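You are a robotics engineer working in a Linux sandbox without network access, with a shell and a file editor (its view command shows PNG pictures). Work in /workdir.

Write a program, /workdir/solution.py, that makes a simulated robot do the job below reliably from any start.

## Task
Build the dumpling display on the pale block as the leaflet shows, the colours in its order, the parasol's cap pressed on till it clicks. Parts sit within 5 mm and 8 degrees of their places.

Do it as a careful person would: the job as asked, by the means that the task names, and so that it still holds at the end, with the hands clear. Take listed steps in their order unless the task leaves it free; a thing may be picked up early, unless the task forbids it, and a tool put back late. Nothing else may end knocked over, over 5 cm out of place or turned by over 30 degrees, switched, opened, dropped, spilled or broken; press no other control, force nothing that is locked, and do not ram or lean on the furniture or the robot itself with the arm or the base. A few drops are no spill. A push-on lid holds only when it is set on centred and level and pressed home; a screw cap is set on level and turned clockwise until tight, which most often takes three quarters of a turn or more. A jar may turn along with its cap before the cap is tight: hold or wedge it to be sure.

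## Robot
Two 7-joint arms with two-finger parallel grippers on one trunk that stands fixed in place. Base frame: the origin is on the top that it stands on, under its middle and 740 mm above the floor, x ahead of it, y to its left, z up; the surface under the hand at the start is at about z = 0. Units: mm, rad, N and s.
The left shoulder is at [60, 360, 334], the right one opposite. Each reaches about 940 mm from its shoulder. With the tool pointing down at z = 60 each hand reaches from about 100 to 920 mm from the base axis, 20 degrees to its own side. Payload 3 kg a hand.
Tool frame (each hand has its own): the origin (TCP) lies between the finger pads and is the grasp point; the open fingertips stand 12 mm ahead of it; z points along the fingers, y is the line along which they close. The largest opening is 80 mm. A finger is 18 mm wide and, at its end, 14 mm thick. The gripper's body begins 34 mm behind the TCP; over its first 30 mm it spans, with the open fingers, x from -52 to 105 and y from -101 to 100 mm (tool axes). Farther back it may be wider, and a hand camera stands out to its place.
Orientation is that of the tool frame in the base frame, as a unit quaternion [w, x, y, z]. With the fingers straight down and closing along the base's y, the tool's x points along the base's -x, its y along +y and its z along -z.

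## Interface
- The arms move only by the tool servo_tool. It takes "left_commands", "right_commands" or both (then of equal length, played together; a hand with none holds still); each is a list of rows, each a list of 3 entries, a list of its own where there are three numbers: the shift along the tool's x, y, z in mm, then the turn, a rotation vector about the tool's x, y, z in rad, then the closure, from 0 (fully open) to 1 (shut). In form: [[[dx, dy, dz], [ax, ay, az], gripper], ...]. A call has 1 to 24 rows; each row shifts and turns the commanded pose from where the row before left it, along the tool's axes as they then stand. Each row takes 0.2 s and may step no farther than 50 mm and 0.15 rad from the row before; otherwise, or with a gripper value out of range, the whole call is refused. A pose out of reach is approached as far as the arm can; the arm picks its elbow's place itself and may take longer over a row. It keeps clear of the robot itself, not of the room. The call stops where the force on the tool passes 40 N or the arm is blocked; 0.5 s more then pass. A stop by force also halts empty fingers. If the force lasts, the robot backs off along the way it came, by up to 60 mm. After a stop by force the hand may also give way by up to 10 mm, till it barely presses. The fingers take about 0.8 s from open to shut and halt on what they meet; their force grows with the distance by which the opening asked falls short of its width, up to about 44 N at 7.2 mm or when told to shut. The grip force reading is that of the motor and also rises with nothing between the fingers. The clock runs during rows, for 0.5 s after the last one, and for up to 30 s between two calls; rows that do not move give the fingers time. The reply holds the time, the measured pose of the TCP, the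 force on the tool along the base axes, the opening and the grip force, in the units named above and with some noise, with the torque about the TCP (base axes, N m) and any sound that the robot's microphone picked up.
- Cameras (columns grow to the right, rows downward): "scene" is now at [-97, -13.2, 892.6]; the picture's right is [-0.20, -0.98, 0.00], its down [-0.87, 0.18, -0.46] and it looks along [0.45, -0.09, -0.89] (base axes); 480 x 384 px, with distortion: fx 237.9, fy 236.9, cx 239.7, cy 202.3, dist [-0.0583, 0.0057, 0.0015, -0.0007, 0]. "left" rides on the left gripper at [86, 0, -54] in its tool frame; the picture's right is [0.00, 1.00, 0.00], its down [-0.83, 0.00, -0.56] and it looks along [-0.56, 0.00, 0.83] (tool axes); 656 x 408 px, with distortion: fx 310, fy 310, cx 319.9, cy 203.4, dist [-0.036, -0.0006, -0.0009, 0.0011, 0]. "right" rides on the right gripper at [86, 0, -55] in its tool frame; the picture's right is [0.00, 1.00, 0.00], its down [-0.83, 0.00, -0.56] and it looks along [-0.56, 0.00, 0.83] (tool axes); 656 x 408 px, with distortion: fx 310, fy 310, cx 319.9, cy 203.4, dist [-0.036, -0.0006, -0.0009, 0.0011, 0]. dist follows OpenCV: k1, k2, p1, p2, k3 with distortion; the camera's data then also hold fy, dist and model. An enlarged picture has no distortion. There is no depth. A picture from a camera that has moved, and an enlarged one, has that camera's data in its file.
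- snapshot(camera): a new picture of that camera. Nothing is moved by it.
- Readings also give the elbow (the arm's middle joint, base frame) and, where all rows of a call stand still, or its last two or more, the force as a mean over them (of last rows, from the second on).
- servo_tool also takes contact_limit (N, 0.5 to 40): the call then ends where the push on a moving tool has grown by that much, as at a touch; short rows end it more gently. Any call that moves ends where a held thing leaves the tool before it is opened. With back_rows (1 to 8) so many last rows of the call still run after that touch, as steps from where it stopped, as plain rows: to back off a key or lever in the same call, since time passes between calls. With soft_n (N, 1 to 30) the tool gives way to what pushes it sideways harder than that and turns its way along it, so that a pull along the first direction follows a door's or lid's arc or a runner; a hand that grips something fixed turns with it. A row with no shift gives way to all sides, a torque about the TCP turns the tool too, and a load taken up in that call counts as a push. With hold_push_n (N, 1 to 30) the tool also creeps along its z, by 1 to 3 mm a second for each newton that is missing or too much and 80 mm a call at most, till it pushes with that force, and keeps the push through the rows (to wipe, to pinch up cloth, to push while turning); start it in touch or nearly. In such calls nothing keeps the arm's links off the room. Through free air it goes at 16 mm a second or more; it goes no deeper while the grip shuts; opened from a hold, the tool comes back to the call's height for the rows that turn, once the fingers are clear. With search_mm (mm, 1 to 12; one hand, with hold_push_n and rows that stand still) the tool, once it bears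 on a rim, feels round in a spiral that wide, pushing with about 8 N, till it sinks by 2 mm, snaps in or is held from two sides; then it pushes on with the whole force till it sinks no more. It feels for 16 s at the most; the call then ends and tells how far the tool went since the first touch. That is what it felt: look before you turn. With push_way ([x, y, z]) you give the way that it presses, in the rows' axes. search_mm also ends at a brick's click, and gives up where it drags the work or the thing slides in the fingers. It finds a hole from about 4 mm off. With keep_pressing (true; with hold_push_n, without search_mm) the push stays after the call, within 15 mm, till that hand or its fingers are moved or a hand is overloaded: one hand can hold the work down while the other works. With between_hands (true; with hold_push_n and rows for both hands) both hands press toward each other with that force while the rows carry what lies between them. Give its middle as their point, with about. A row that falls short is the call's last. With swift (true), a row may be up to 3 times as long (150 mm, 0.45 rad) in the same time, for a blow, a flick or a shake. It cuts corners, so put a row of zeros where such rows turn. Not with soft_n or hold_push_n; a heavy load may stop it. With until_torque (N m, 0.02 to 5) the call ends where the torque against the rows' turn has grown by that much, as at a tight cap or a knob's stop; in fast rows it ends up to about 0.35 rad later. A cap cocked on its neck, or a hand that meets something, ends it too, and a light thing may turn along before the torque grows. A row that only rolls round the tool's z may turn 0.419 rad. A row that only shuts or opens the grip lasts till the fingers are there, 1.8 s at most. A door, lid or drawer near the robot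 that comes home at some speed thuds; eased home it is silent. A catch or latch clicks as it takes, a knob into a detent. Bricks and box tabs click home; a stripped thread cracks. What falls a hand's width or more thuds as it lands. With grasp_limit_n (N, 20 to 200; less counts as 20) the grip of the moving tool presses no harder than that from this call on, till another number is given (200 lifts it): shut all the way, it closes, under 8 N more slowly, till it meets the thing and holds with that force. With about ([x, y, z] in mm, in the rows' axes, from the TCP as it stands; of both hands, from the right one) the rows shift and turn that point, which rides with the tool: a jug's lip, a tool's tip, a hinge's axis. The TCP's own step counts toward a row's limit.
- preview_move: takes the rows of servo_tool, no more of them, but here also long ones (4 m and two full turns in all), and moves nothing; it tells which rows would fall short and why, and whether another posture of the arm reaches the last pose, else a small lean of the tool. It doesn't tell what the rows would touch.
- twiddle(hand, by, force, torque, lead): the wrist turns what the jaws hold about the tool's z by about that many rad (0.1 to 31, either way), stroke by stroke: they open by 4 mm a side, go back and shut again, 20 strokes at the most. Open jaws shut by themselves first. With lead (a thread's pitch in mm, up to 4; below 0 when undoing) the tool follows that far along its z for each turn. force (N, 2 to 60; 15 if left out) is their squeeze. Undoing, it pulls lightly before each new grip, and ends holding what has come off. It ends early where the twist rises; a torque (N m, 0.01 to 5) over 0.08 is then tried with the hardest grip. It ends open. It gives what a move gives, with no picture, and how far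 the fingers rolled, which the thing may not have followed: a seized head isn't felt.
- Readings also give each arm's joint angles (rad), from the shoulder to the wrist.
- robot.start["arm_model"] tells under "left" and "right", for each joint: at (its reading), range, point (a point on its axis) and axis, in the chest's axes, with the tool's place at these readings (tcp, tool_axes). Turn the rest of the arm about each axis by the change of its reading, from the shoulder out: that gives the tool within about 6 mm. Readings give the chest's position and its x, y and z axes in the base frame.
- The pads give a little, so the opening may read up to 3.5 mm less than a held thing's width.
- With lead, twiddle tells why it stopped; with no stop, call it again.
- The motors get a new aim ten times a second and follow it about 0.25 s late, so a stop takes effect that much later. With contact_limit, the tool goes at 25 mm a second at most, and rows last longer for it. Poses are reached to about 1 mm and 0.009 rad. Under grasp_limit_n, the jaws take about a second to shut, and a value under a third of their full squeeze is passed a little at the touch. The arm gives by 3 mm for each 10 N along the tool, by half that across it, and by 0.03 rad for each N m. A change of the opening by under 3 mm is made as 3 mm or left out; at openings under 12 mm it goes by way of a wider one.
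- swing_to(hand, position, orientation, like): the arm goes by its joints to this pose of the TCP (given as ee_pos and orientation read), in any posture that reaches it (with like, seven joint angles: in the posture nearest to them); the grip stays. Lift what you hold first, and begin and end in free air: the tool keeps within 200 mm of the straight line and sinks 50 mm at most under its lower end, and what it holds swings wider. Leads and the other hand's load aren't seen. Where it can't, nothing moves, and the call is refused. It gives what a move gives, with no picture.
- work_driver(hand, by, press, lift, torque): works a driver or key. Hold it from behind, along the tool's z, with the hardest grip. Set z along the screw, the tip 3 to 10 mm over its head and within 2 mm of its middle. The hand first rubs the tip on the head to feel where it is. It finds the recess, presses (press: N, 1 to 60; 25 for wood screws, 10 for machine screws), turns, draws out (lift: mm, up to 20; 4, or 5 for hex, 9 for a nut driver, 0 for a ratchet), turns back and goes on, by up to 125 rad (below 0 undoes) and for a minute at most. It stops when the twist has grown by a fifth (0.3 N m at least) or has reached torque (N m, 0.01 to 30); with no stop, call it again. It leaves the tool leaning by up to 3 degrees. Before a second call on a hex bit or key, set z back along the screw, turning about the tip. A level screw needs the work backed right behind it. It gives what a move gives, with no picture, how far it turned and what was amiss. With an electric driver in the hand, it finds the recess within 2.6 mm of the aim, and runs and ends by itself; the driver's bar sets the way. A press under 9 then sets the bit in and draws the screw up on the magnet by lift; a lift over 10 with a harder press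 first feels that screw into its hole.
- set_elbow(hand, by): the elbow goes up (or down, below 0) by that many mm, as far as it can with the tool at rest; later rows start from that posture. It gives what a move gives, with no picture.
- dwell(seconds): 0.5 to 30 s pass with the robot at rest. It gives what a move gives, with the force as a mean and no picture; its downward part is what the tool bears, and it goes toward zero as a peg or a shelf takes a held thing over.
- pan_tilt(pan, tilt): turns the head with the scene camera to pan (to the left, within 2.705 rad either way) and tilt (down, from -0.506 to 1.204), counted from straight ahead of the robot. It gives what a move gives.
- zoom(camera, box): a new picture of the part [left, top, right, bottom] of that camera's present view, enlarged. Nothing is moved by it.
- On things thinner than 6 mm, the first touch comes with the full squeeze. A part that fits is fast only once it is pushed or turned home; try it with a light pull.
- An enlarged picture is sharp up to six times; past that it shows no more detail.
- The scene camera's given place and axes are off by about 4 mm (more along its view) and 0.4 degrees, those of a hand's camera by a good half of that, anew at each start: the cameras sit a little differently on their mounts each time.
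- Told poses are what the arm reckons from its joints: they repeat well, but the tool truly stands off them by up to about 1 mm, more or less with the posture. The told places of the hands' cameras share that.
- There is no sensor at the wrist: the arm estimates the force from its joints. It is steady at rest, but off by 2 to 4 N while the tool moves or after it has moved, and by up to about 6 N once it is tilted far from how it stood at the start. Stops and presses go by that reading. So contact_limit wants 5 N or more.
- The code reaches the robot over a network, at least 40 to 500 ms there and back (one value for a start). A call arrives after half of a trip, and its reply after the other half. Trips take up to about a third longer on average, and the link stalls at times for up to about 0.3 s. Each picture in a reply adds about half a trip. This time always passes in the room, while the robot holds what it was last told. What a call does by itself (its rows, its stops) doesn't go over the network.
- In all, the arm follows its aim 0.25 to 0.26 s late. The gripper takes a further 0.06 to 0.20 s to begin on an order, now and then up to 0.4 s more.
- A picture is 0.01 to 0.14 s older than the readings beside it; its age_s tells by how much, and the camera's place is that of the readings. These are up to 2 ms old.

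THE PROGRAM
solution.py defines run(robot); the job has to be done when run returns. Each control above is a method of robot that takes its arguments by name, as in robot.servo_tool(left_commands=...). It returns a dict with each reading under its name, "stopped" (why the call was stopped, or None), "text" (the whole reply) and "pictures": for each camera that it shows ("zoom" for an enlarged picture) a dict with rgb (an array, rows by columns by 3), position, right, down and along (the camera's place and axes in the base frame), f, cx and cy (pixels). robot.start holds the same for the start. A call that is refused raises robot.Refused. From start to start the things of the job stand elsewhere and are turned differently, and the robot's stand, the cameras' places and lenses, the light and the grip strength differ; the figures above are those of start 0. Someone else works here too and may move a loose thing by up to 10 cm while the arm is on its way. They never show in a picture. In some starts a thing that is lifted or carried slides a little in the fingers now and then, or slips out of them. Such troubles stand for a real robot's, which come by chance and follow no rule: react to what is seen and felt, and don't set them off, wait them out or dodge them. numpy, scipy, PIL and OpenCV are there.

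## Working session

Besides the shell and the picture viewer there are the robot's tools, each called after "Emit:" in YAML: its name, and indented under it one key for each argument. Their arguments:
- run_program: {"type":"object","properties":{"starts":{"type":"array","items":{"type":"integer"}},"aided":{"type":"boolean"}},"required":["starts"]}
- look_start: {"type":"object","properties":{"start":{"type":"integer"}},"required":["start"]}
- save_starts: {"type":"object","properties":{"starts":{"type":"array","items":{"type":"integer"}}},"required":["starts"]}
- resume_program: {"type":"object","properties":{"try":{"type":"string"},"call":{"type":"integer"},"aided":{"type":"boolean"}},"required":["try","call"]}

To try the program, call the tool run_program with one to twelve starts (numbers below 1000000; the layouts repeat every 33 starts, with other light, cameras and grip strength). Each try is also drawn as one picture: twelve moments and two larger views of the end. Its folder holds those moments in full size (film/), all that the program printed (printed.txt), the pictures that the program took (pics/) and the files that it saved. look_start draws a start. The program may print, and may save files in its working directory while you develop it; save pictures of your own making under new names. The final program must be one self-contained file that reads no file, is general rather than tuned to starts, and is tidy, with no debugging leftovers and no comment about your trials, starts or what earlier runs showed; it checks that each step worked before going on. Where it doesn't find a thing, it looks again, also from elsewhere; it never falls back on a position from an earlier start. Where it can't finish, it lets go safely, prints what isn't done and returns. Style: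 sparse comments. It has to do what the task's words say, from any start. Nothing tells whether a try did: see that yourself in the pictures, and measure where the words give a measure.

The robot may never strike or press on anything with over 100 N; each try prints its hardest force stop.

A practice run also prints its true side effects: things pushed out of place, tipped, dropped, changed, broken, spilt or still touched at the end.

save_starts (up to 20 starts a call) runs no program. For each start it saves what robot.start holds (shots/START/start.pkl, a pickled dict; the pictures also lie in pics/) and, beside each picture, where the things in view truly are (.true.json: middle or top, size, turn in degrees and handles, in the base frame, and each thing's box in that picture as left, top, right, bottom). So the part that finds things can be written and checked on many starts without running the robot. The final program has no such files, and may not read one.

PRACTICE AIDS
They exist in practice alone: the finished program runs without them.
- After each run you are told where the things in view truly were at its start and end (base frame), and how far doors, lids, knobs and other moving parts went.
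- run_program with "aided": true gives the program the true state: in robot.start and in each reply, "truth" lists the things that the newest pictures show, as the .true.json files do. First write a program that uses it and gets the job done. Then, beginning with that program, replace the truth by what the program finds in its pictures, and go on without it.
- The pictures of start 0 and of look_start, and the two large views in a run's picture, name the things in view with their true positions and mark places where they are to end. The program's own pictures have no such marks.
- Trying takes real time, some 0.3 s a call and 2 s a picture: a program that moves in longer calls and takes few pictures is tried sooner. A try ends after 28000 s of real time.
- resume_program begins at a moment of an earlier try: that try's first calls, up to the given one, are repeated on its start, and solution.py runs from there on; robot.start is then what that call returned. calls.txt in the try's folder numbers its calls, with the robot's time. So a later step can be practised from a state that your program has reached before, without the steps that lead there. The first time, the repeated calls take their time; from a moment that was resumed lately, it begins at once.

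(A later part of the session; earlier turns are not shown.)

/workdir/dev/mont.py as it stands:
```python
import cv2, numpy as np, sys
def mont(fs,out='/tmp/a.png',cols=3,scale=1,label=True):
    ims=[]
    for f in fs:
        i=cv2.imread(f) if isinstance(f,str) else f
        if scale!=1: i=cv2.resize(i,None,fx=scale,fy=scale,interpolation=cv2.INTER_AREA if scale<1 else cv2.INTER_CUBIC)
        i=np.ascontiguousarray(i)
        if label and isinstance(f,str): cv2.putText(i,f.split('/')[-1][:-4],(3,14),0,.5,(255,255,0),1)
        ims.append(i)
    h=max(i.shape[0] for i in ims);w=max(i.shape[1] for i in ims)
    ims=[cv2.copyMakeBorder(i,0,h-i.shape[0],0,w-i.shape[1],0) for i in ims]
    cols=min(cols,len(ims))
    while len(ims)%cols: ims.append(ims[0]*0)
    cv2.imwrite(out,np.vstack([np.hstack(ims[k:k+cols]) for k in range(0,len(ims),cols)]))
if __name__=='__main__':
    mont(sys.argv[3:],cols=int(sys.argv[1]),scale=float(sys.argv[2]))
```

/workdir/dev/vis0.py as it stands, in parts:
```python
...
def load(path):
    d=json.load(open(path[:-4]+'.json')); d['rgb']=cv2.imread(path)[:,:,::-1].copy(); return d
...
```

View /tmp/a.png

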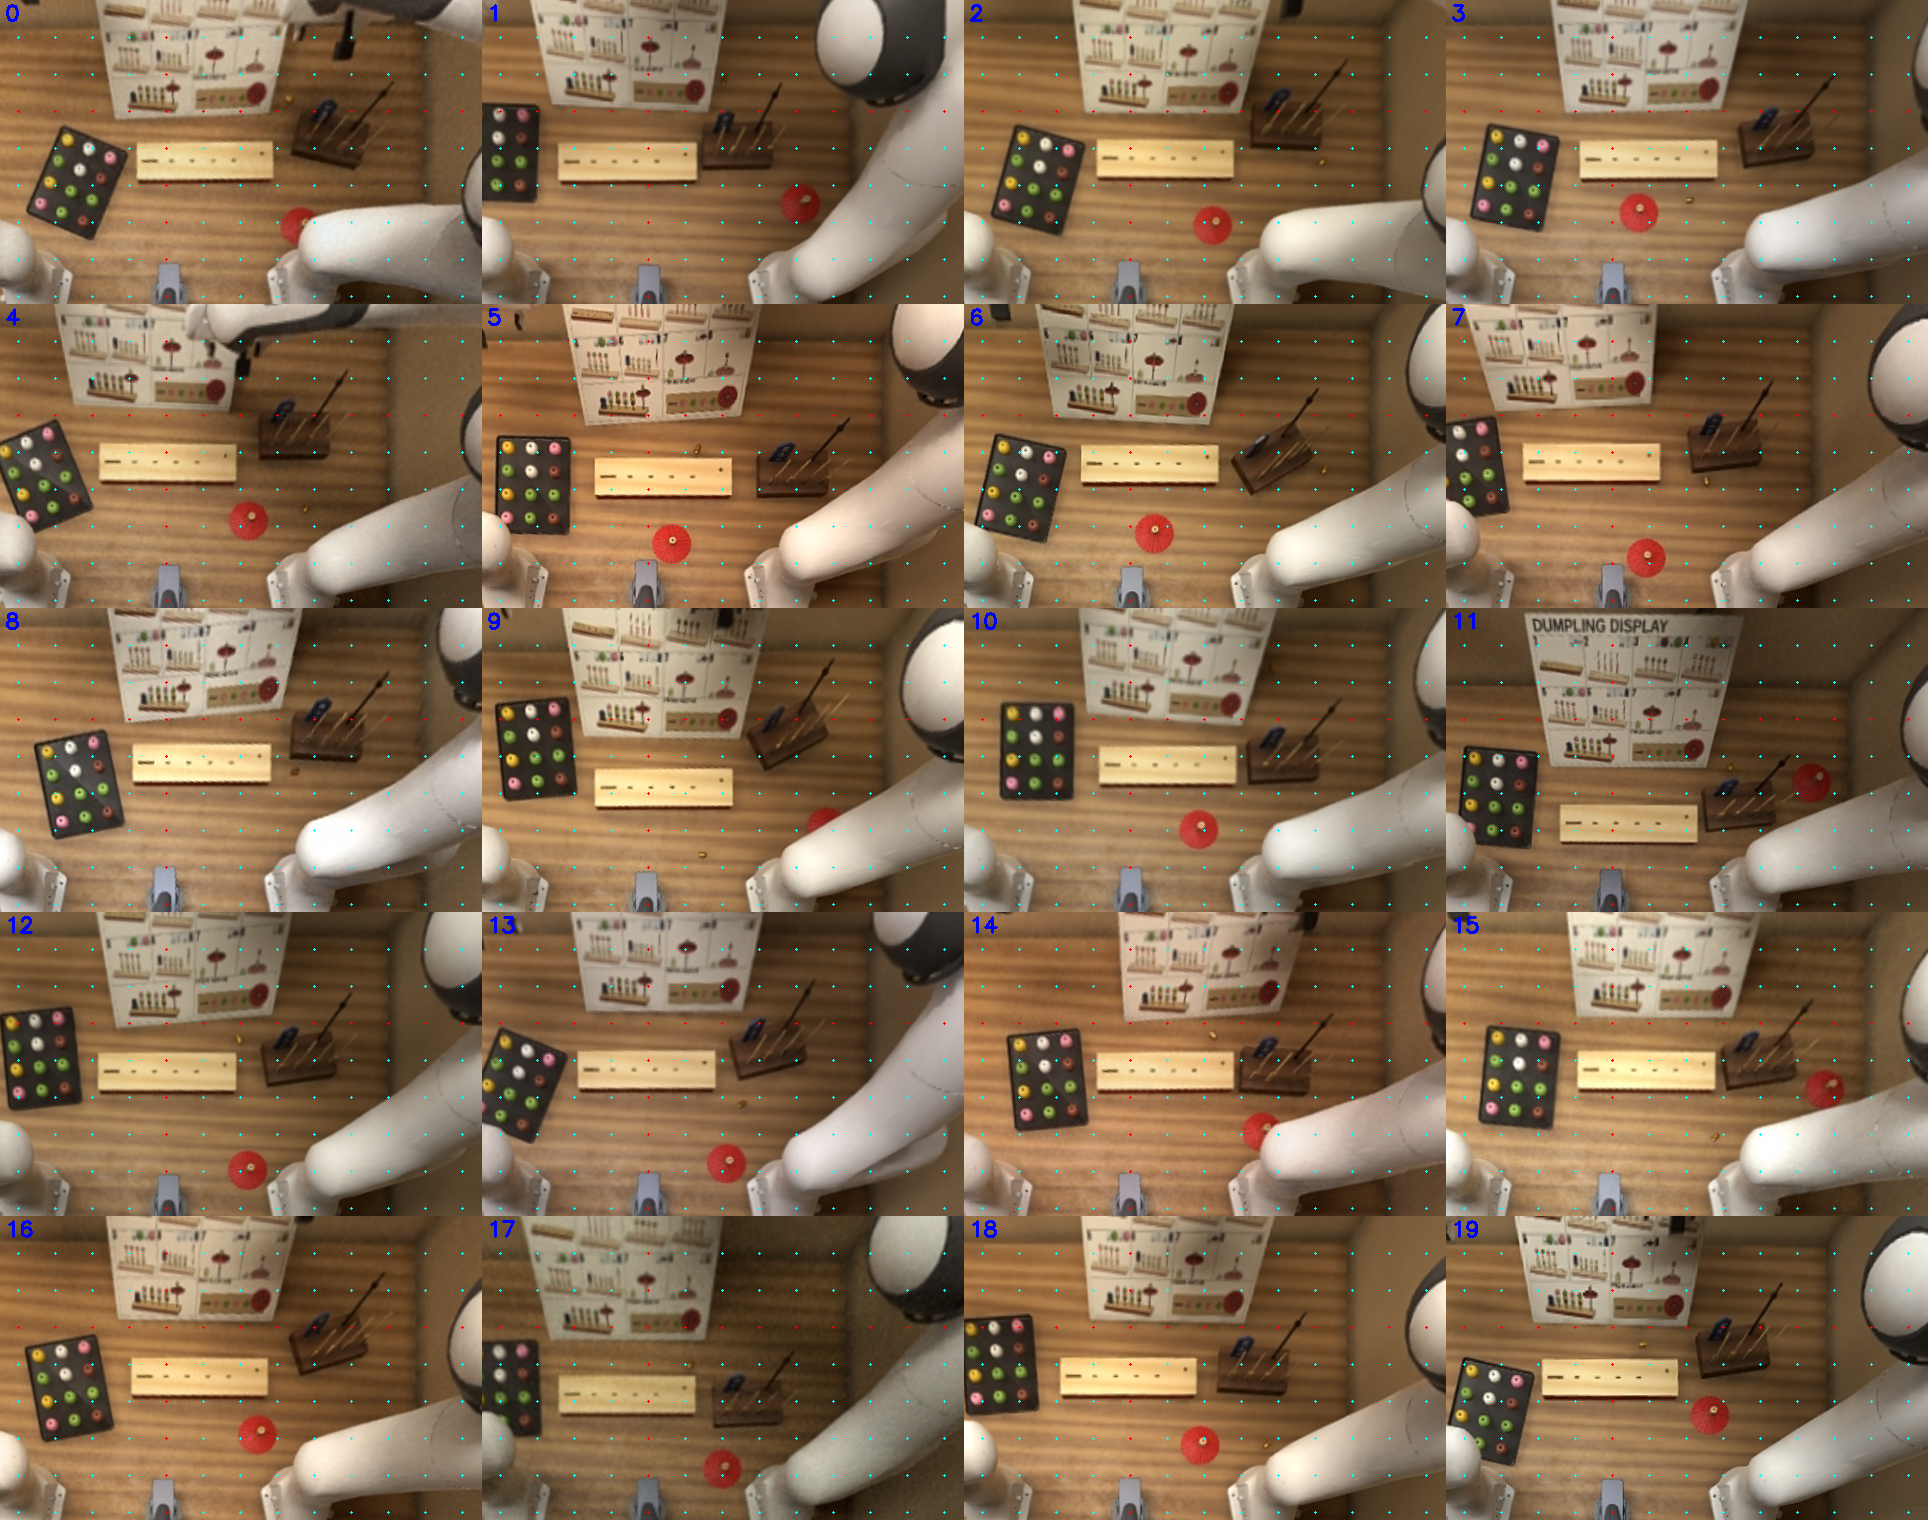

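View /tmp/b.png

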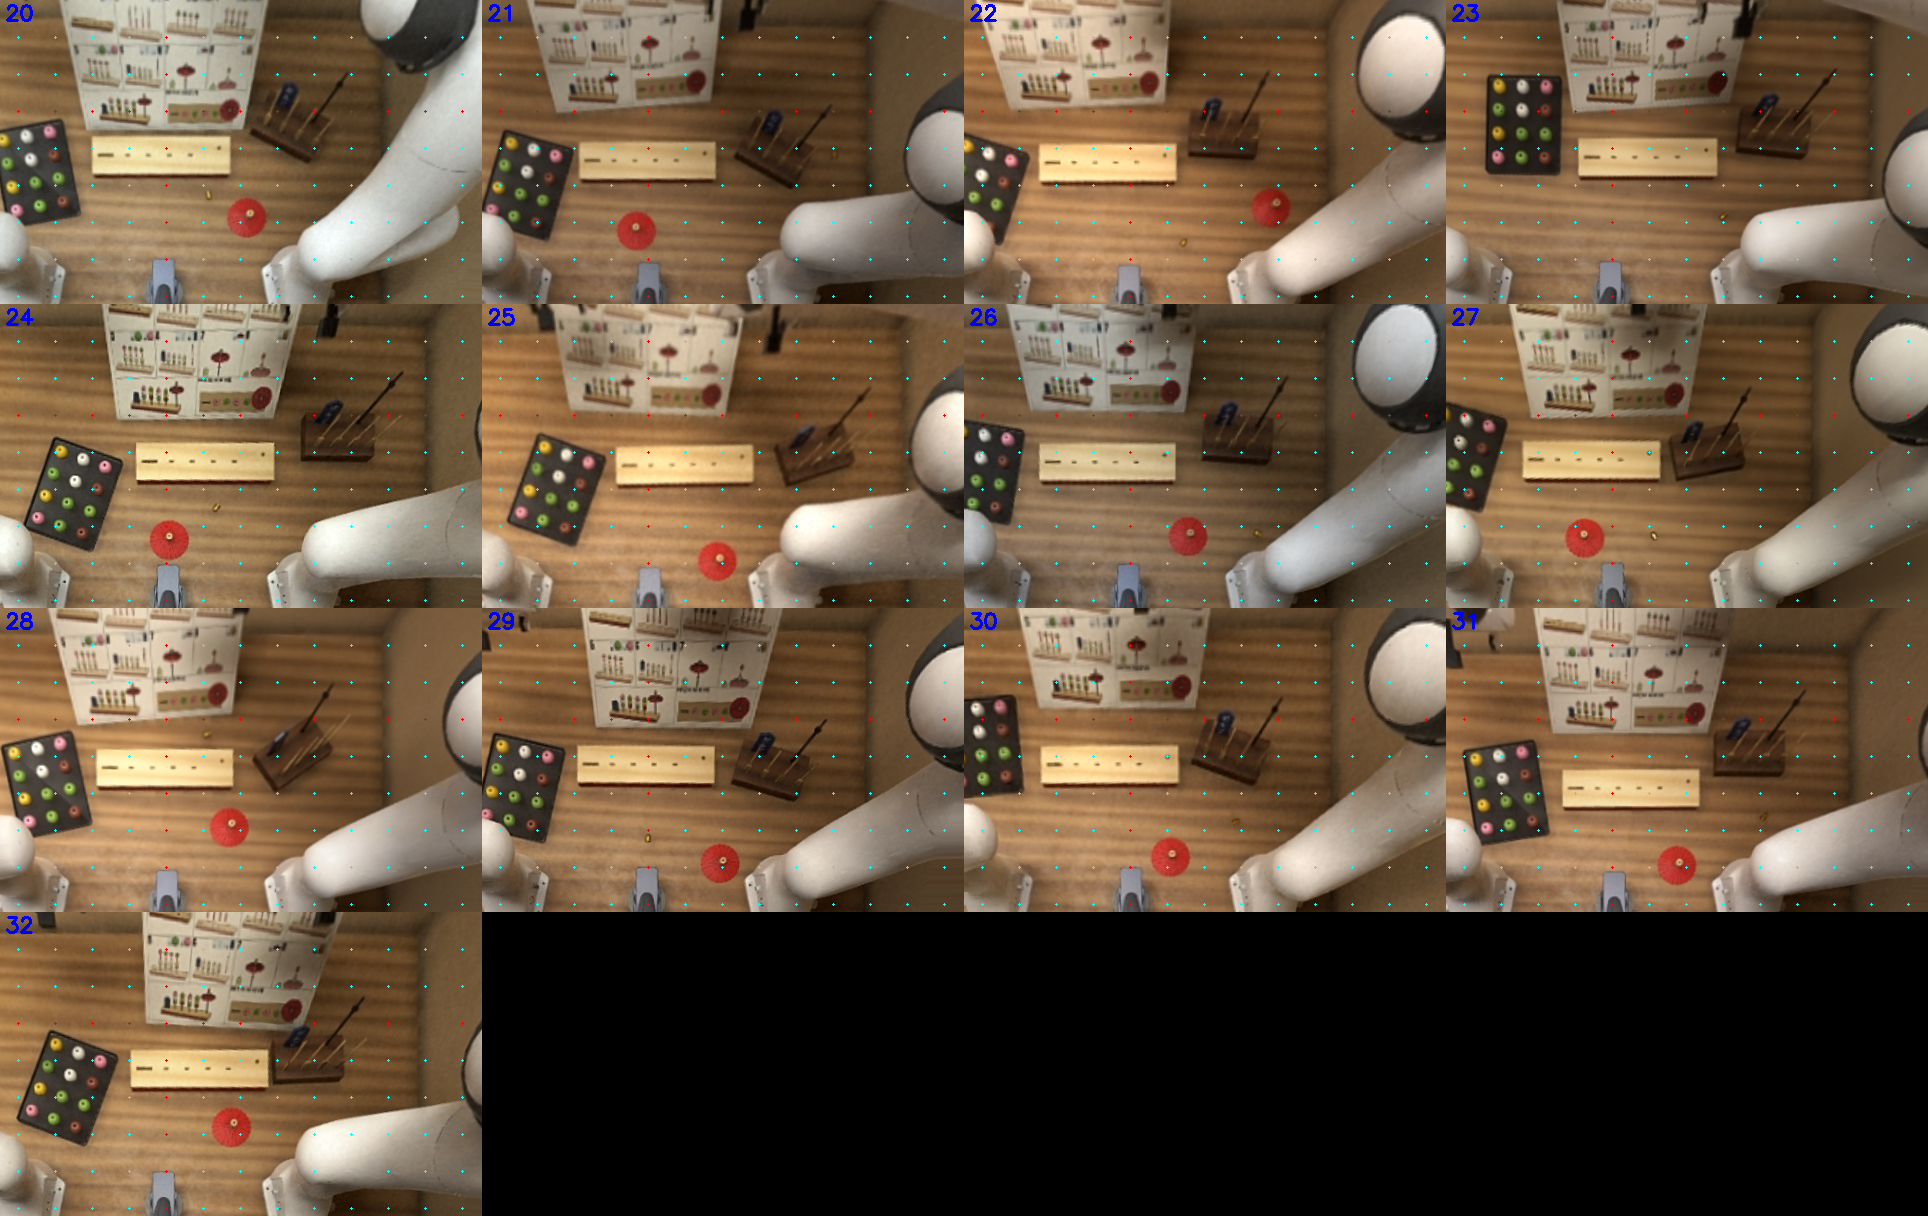

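```bash
cd /workdir; cat > /tmp/v.py <<'E'
import sys; sys.path.insert(0,'dev')
from vis0 import *
from mont import mont
log=pickle.load(open('runs/009_start3/log.pkl','rb'))
print([(i,l['tag'],l['side']) for i,l in enumerate(log)])
mont([l['pic']['rgb'][:,:,::-1] for l in log],cols=3,scale=.9)
E
python3 /tmp/v.py
```

```text
[(0, 'hand', 'left'), (1, 'hand', 'left'), (2, 'hand', 'left'), (3, 'hand', 'left'), (4, 'hand', 'left'), (5, 'hand', 'left'), (6, 'hand', 'left'), (7, 'canopy', 'left'), (8, 'cz', 'left'), (9, 'cap', 'left'), (10, 'cap', 'left'), (11, 'cz', 'left'), (12, 'bead', 'left'), (13, 'cz', 'left'), (14, 'bead', 'left'), (15, 'cz', 'left')]
```

View /tmp/a.png

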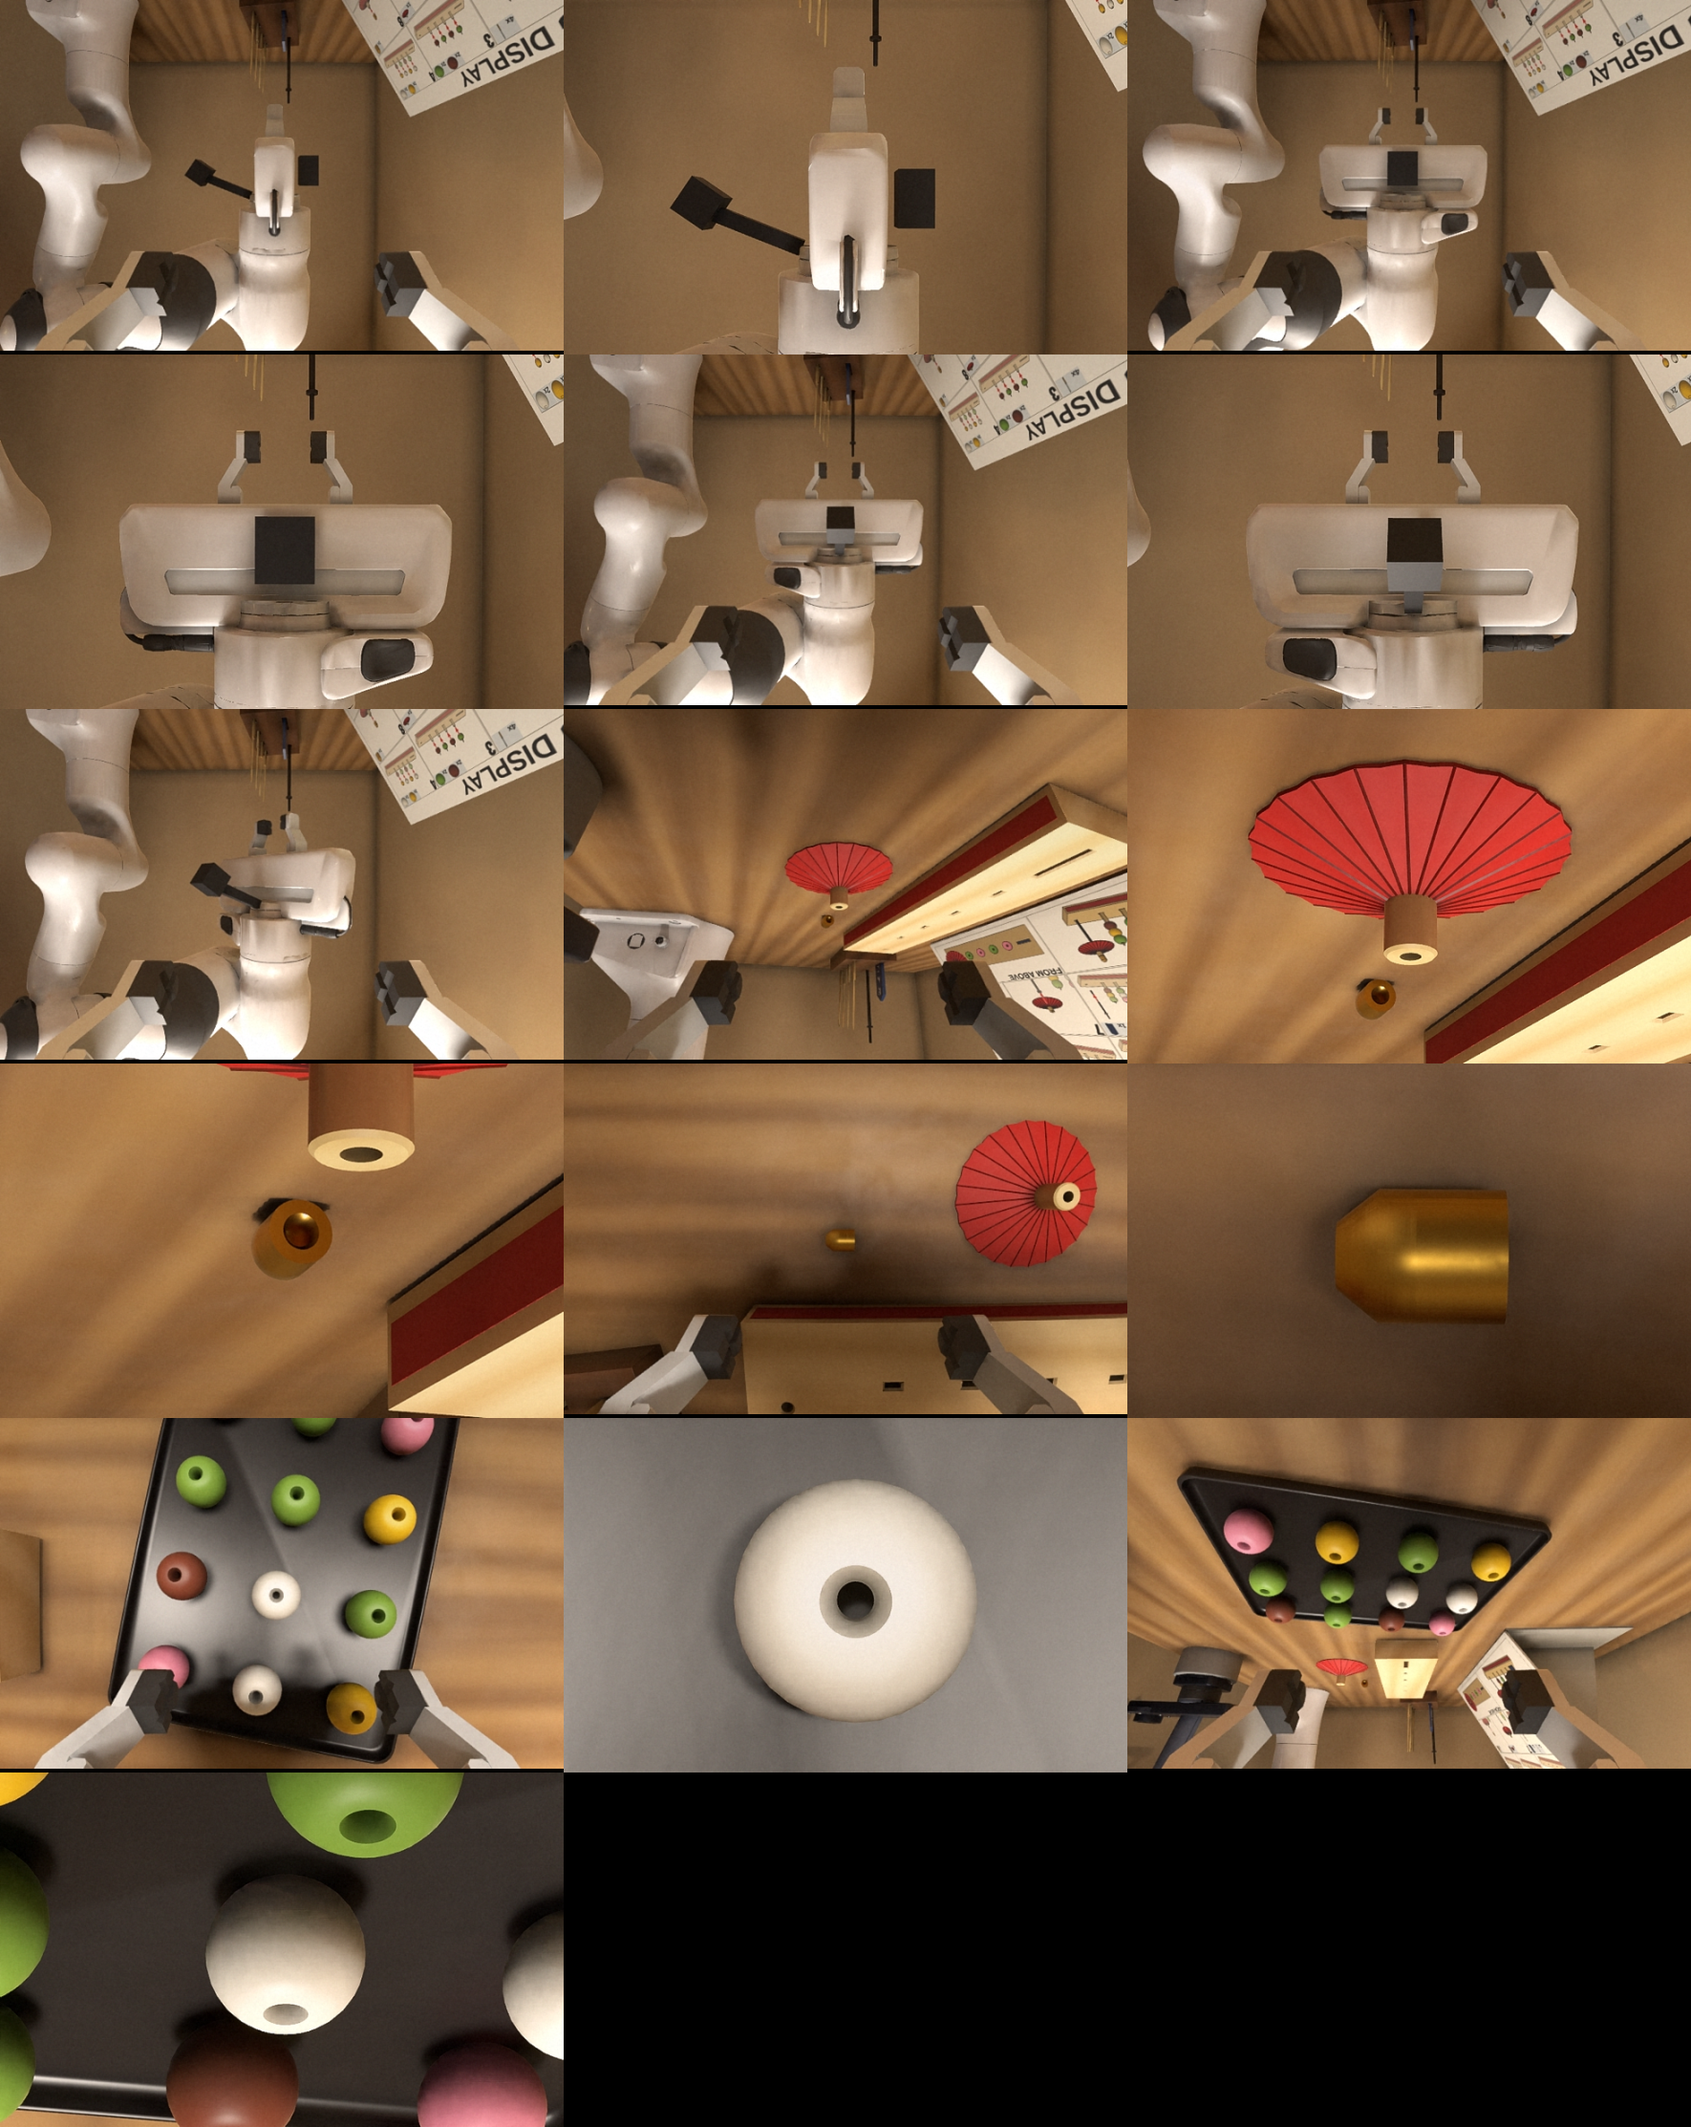

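```bash
cd /workdir; ls runs/009_start3 runs/009_start3/pics | head -50; head -12 runs/009_start3/calls.txt; cat runs/009_start3/pics/003*.json | head -c 900; echo; cat runs/010_start3/printed.txt | head -30; df -h /workdir | tail -1; cat runs/011_start3/printed.txt | head -30
```

```text
runs/009_start3:
calls.txt
film
film.png
log.pkl
pics
printed.txt
solution.py

runs/009_start3/pics:
000_left.json
000_left.png
000_right.json
000_right.png
000_scene.json
000_scene.png
002_right.json
002_right.png
004_right.json
004_right.png
009_left.json
009_left.png
010_zoom.json
010_zoom.png
012_left.json
012_left.png
013_zoom.json
013_zoom.png
017_left.json
017_left.png
018_zoom.json
018_zoom.png
020_left.json
020_left.png
028_left.json
028_left.png
029_zoom.json
029_zoom.png
030_zoom.json
030_zoom.png
035_left.json
035_left.png
036_zoom.json
036_zoom.png
039_left.json
039_left.png
042_left.json
042_left.png
043_zoom.json
043_zoom.png
1 1.4 s servo_tool
2 1.4 s snapshot
3 2.8 s servo_tool
4 2.8 s snapshot
5 4.2 s servo_tool
6 7.2 s servo_tool
7 8.5 s servo_tool
8 8.6 s snapshot
9 8.7 s zoom
10 11.6 s servo_tool
11 11.7 s snapshot
12 11.8 s zoom

{'name': 'bamboo stick', 'centre': [393.0, -511.0, 85.0], 'size': [11.0, 4.0, 150.0], 'yaw': -81.0, 'tilt': 2, 'foot_top_z': [10.0, 160.0]}
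{'name': 'blue sign', 'centre': [440.0, -388.0, 63.0], 'size': [40.0, 6.0, 90.0], 'yaw': -81.0, 'tilt': 0, 'foot_top_z': [18.0, 108.0]}
{'name': 'parasol pole', 'centre': [454.0, -479.0, 102.0], 'size': [15.0, 15.0, 184.0], 'yaw': -81.0, 'tilt': 0, 'foot_top_z': [10.0, 194.0]}
{'name': 'display leaflet', 'centre': [601.0, -83.0, 133.0], 'size': [420.0, 193.0, 265.0], 'yaw': -89.0, 'tilt': 0, 'foot_top_z': [0.0, 265.0]}
{'name': 'stick holder', 'centre': [415.0, -437.0, 16.0], 'size': [180.0, 110.0, 32.0], 'yaw': -81.0, 'tilt': 0, 'foot_top_z': [0.0, 32.0]}
{'name': 'display block', 'centre': [360.0, -95.0, 16.0], 'size': [360.0, 96.0, 32.0], 'yaw': -90.0, 'tilt': 0, 'foot_top_z': [0.0, 32.0]}
{'name': 'parasol canopy', 'centre': [230.0, -71.0, 19.0], 'size': [106.0, 106.0, 38.0], 'yaw': -83.0, 'tilt': 0, 'foot_top_z': [0.0, 38.0]}
{'name': 'parasol cap', 'centre': [260.0, -209.0, 8.0], 'size': [16.0, 16.0, 20.0], 'yaw': -91.0, 'tilt': 90, 'foot_top_z': [0.0, 16.0]}
/dev/vda        252G  1.6G   80G   2% /
left t 1.4 p [479.2 359.8 300.2] err [-0.8 -0.2  0.2] [-0.004  0.004  0.   ] None w 79.9 F [1.8, 0.4, -1.8]
    [0.037, -0.353, -0.035, 2.532, -0.012, 0.958, 0.009] [28.1, 364.1, 658.9]
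left t 2.7 p [479.7 360.4 139.5] err [-0.3  0.4 -0.5] [ 0.    -0.002  0.   ] None w 79.9 F [0.9, 0.2, 0.7]
    [0.037, 0.0, -0.038, 2.665, 0.0, 0.48, -0.002] [142.1, 360.0, 649.7]
0.3732180595397949 {'stopped': None, 'text': "left hand would fall short: row 4, 5, 6, 7, 8, 9 (row 4: the arm would meet the robot's body; short by 6.0 mm and 0.0 rad; no clear posture reaches the last pose from here)", 'left hand would fall short': "row 4, 5, 6, 7, 8, 9 (row 4: the arm would meet the robot's body; short by 6.0 mm and 0.0 rad; no clear posture reaches the last pose from here)", 'pictures': {}}
left hand would fall short: row 7, 8, 9 (row 7: the arm would meet the other arm; short by 58.0 mm and 0.0 rad; no clear posture reaches the last pose from here)
left hand would fall short: row 9, 10 (row 9: the arm would meet the robot's body; short by 25.0 mm and 0.0 rad; no clear posture reaches the last pose from here)
every row is in reach
left t 3.8 p [419.5 360.  140.4] err [-0.5  0.   0.4] [0.    0.004 0.   ] None w 79.9 F [2.1, 0.3, 0.0]
    [0.033, -0.155, -0.037, 2.857, -0.014, 0.436, 0.01] [93.1, 361.8, 659.0]
left t 4.6 p [399.8 360.3 140. ] err [-0.2  0.3  0. ] [0.    0.002 0.   ] None w 79.9 F [1.7, 1.2, -0.6]
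    [0.03, -0.209, -0.037, 2.916, -0.017, 0.433, 0.01] [75.0, 363.0, 660.1]
left t 5.3 p [385.1 359.9 139.8] err [ 0.1 -0.1 -0.2] [0.    0.002 0.   ] None w 79.9 F [1.7, 0.2, -0.8]
    [0.03, -0.253, -0.035, 2.962, -0.021, 0.431, 0.014] [61.0, 363.1, 661.0]
left t 6.1 p [369.3 359.8 139.6] err [-0.7 -0.2 -0.4] [0.    0.002 0.   ] None w 79.9 F [2.7, 0.7, -0.8]
    [0.026, -0.302, -0.033, 3.011, -0.024, 0.433, 0.017] [45.0, 362.9, 660.0]
left t 9.0 p [354.8 359.7 140.2] err [-0.2 -0.3  0.2] [0. 0. 0.] None w 79.9 F [1.2, 0.6, -1.8]
    [-1.011, -0.864, 1.332, 2.951, 1.187, 0.923, -0.777] [7.1, 125.1, 554.1]
left t 9.8 p [339.7 359.8 140.2] err [-0.3 -0.2  0.2] [0.    0.002 0.   ] None w 79.9 F [1.0, 0.0, -1.0]
    [-0.939, -0.888, 1.295, 2.998, 1.192, 0.932, -0.77] [-11.8, 126.9, 551.0]
left t 10.5 p [325.7 359.8 139.4] err [ 0.7 -0.2 -0.6] [0.    0.002 0.   ] None w 79.9 F [0.5, 0.1, 0.6]
    [-0.918, -1.03, 1.332, 3.033, 1.272, 1.058, -0.796] [-34.9, 104.0, 513.9]
left t 11.2 p [325.8 359.7 139.6] err [15.8 -0.3 -0.4] [0. 0. 0.] None w 79.9 F [0.7, 0.3, 0.5]
    [-0.92, -1.028, 1.332, 3.032, 1.271, 1.058, -0.796] [-34.0, 104.2, 514.0]
left t 12.0 p [325.8 359.7 139.6] err [35.8 -0.3 -0.4] [0. 0. 0.] None w 79.9 F [0.7, 0.1, 0.5]
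    [-0.918, -1.028, 1.332, 3.032, 1.271, 1.058, -0.796] [-34.0, 104.2, 514.0]
left t 12.7 p [325.8 359.7 139.6] err [55.8 -0.3 -0.4] [0. 0. 0.] None w 79.9 F [0.8, 0.2, 0.6]
    [-0.918, -1.028, 1.332, 3.032, 1.271, 1.058, -0.796] [-34.0, 104.2, 514.0]
left t 13.8 p [385.9 360.5 140.1] err [55.9  0.5  0.1] [ 0.    -0.002  0.   ] None w 79.9 F [0.7, 1.3, -0.5]
    [-1.175, -0.946, 1.438, 2.847, 1.243, 1.016, -0.827] [39.0, 98.2, 527.0]cat: 'runs/009_start3/pics/003*.json': No such file or directory
```

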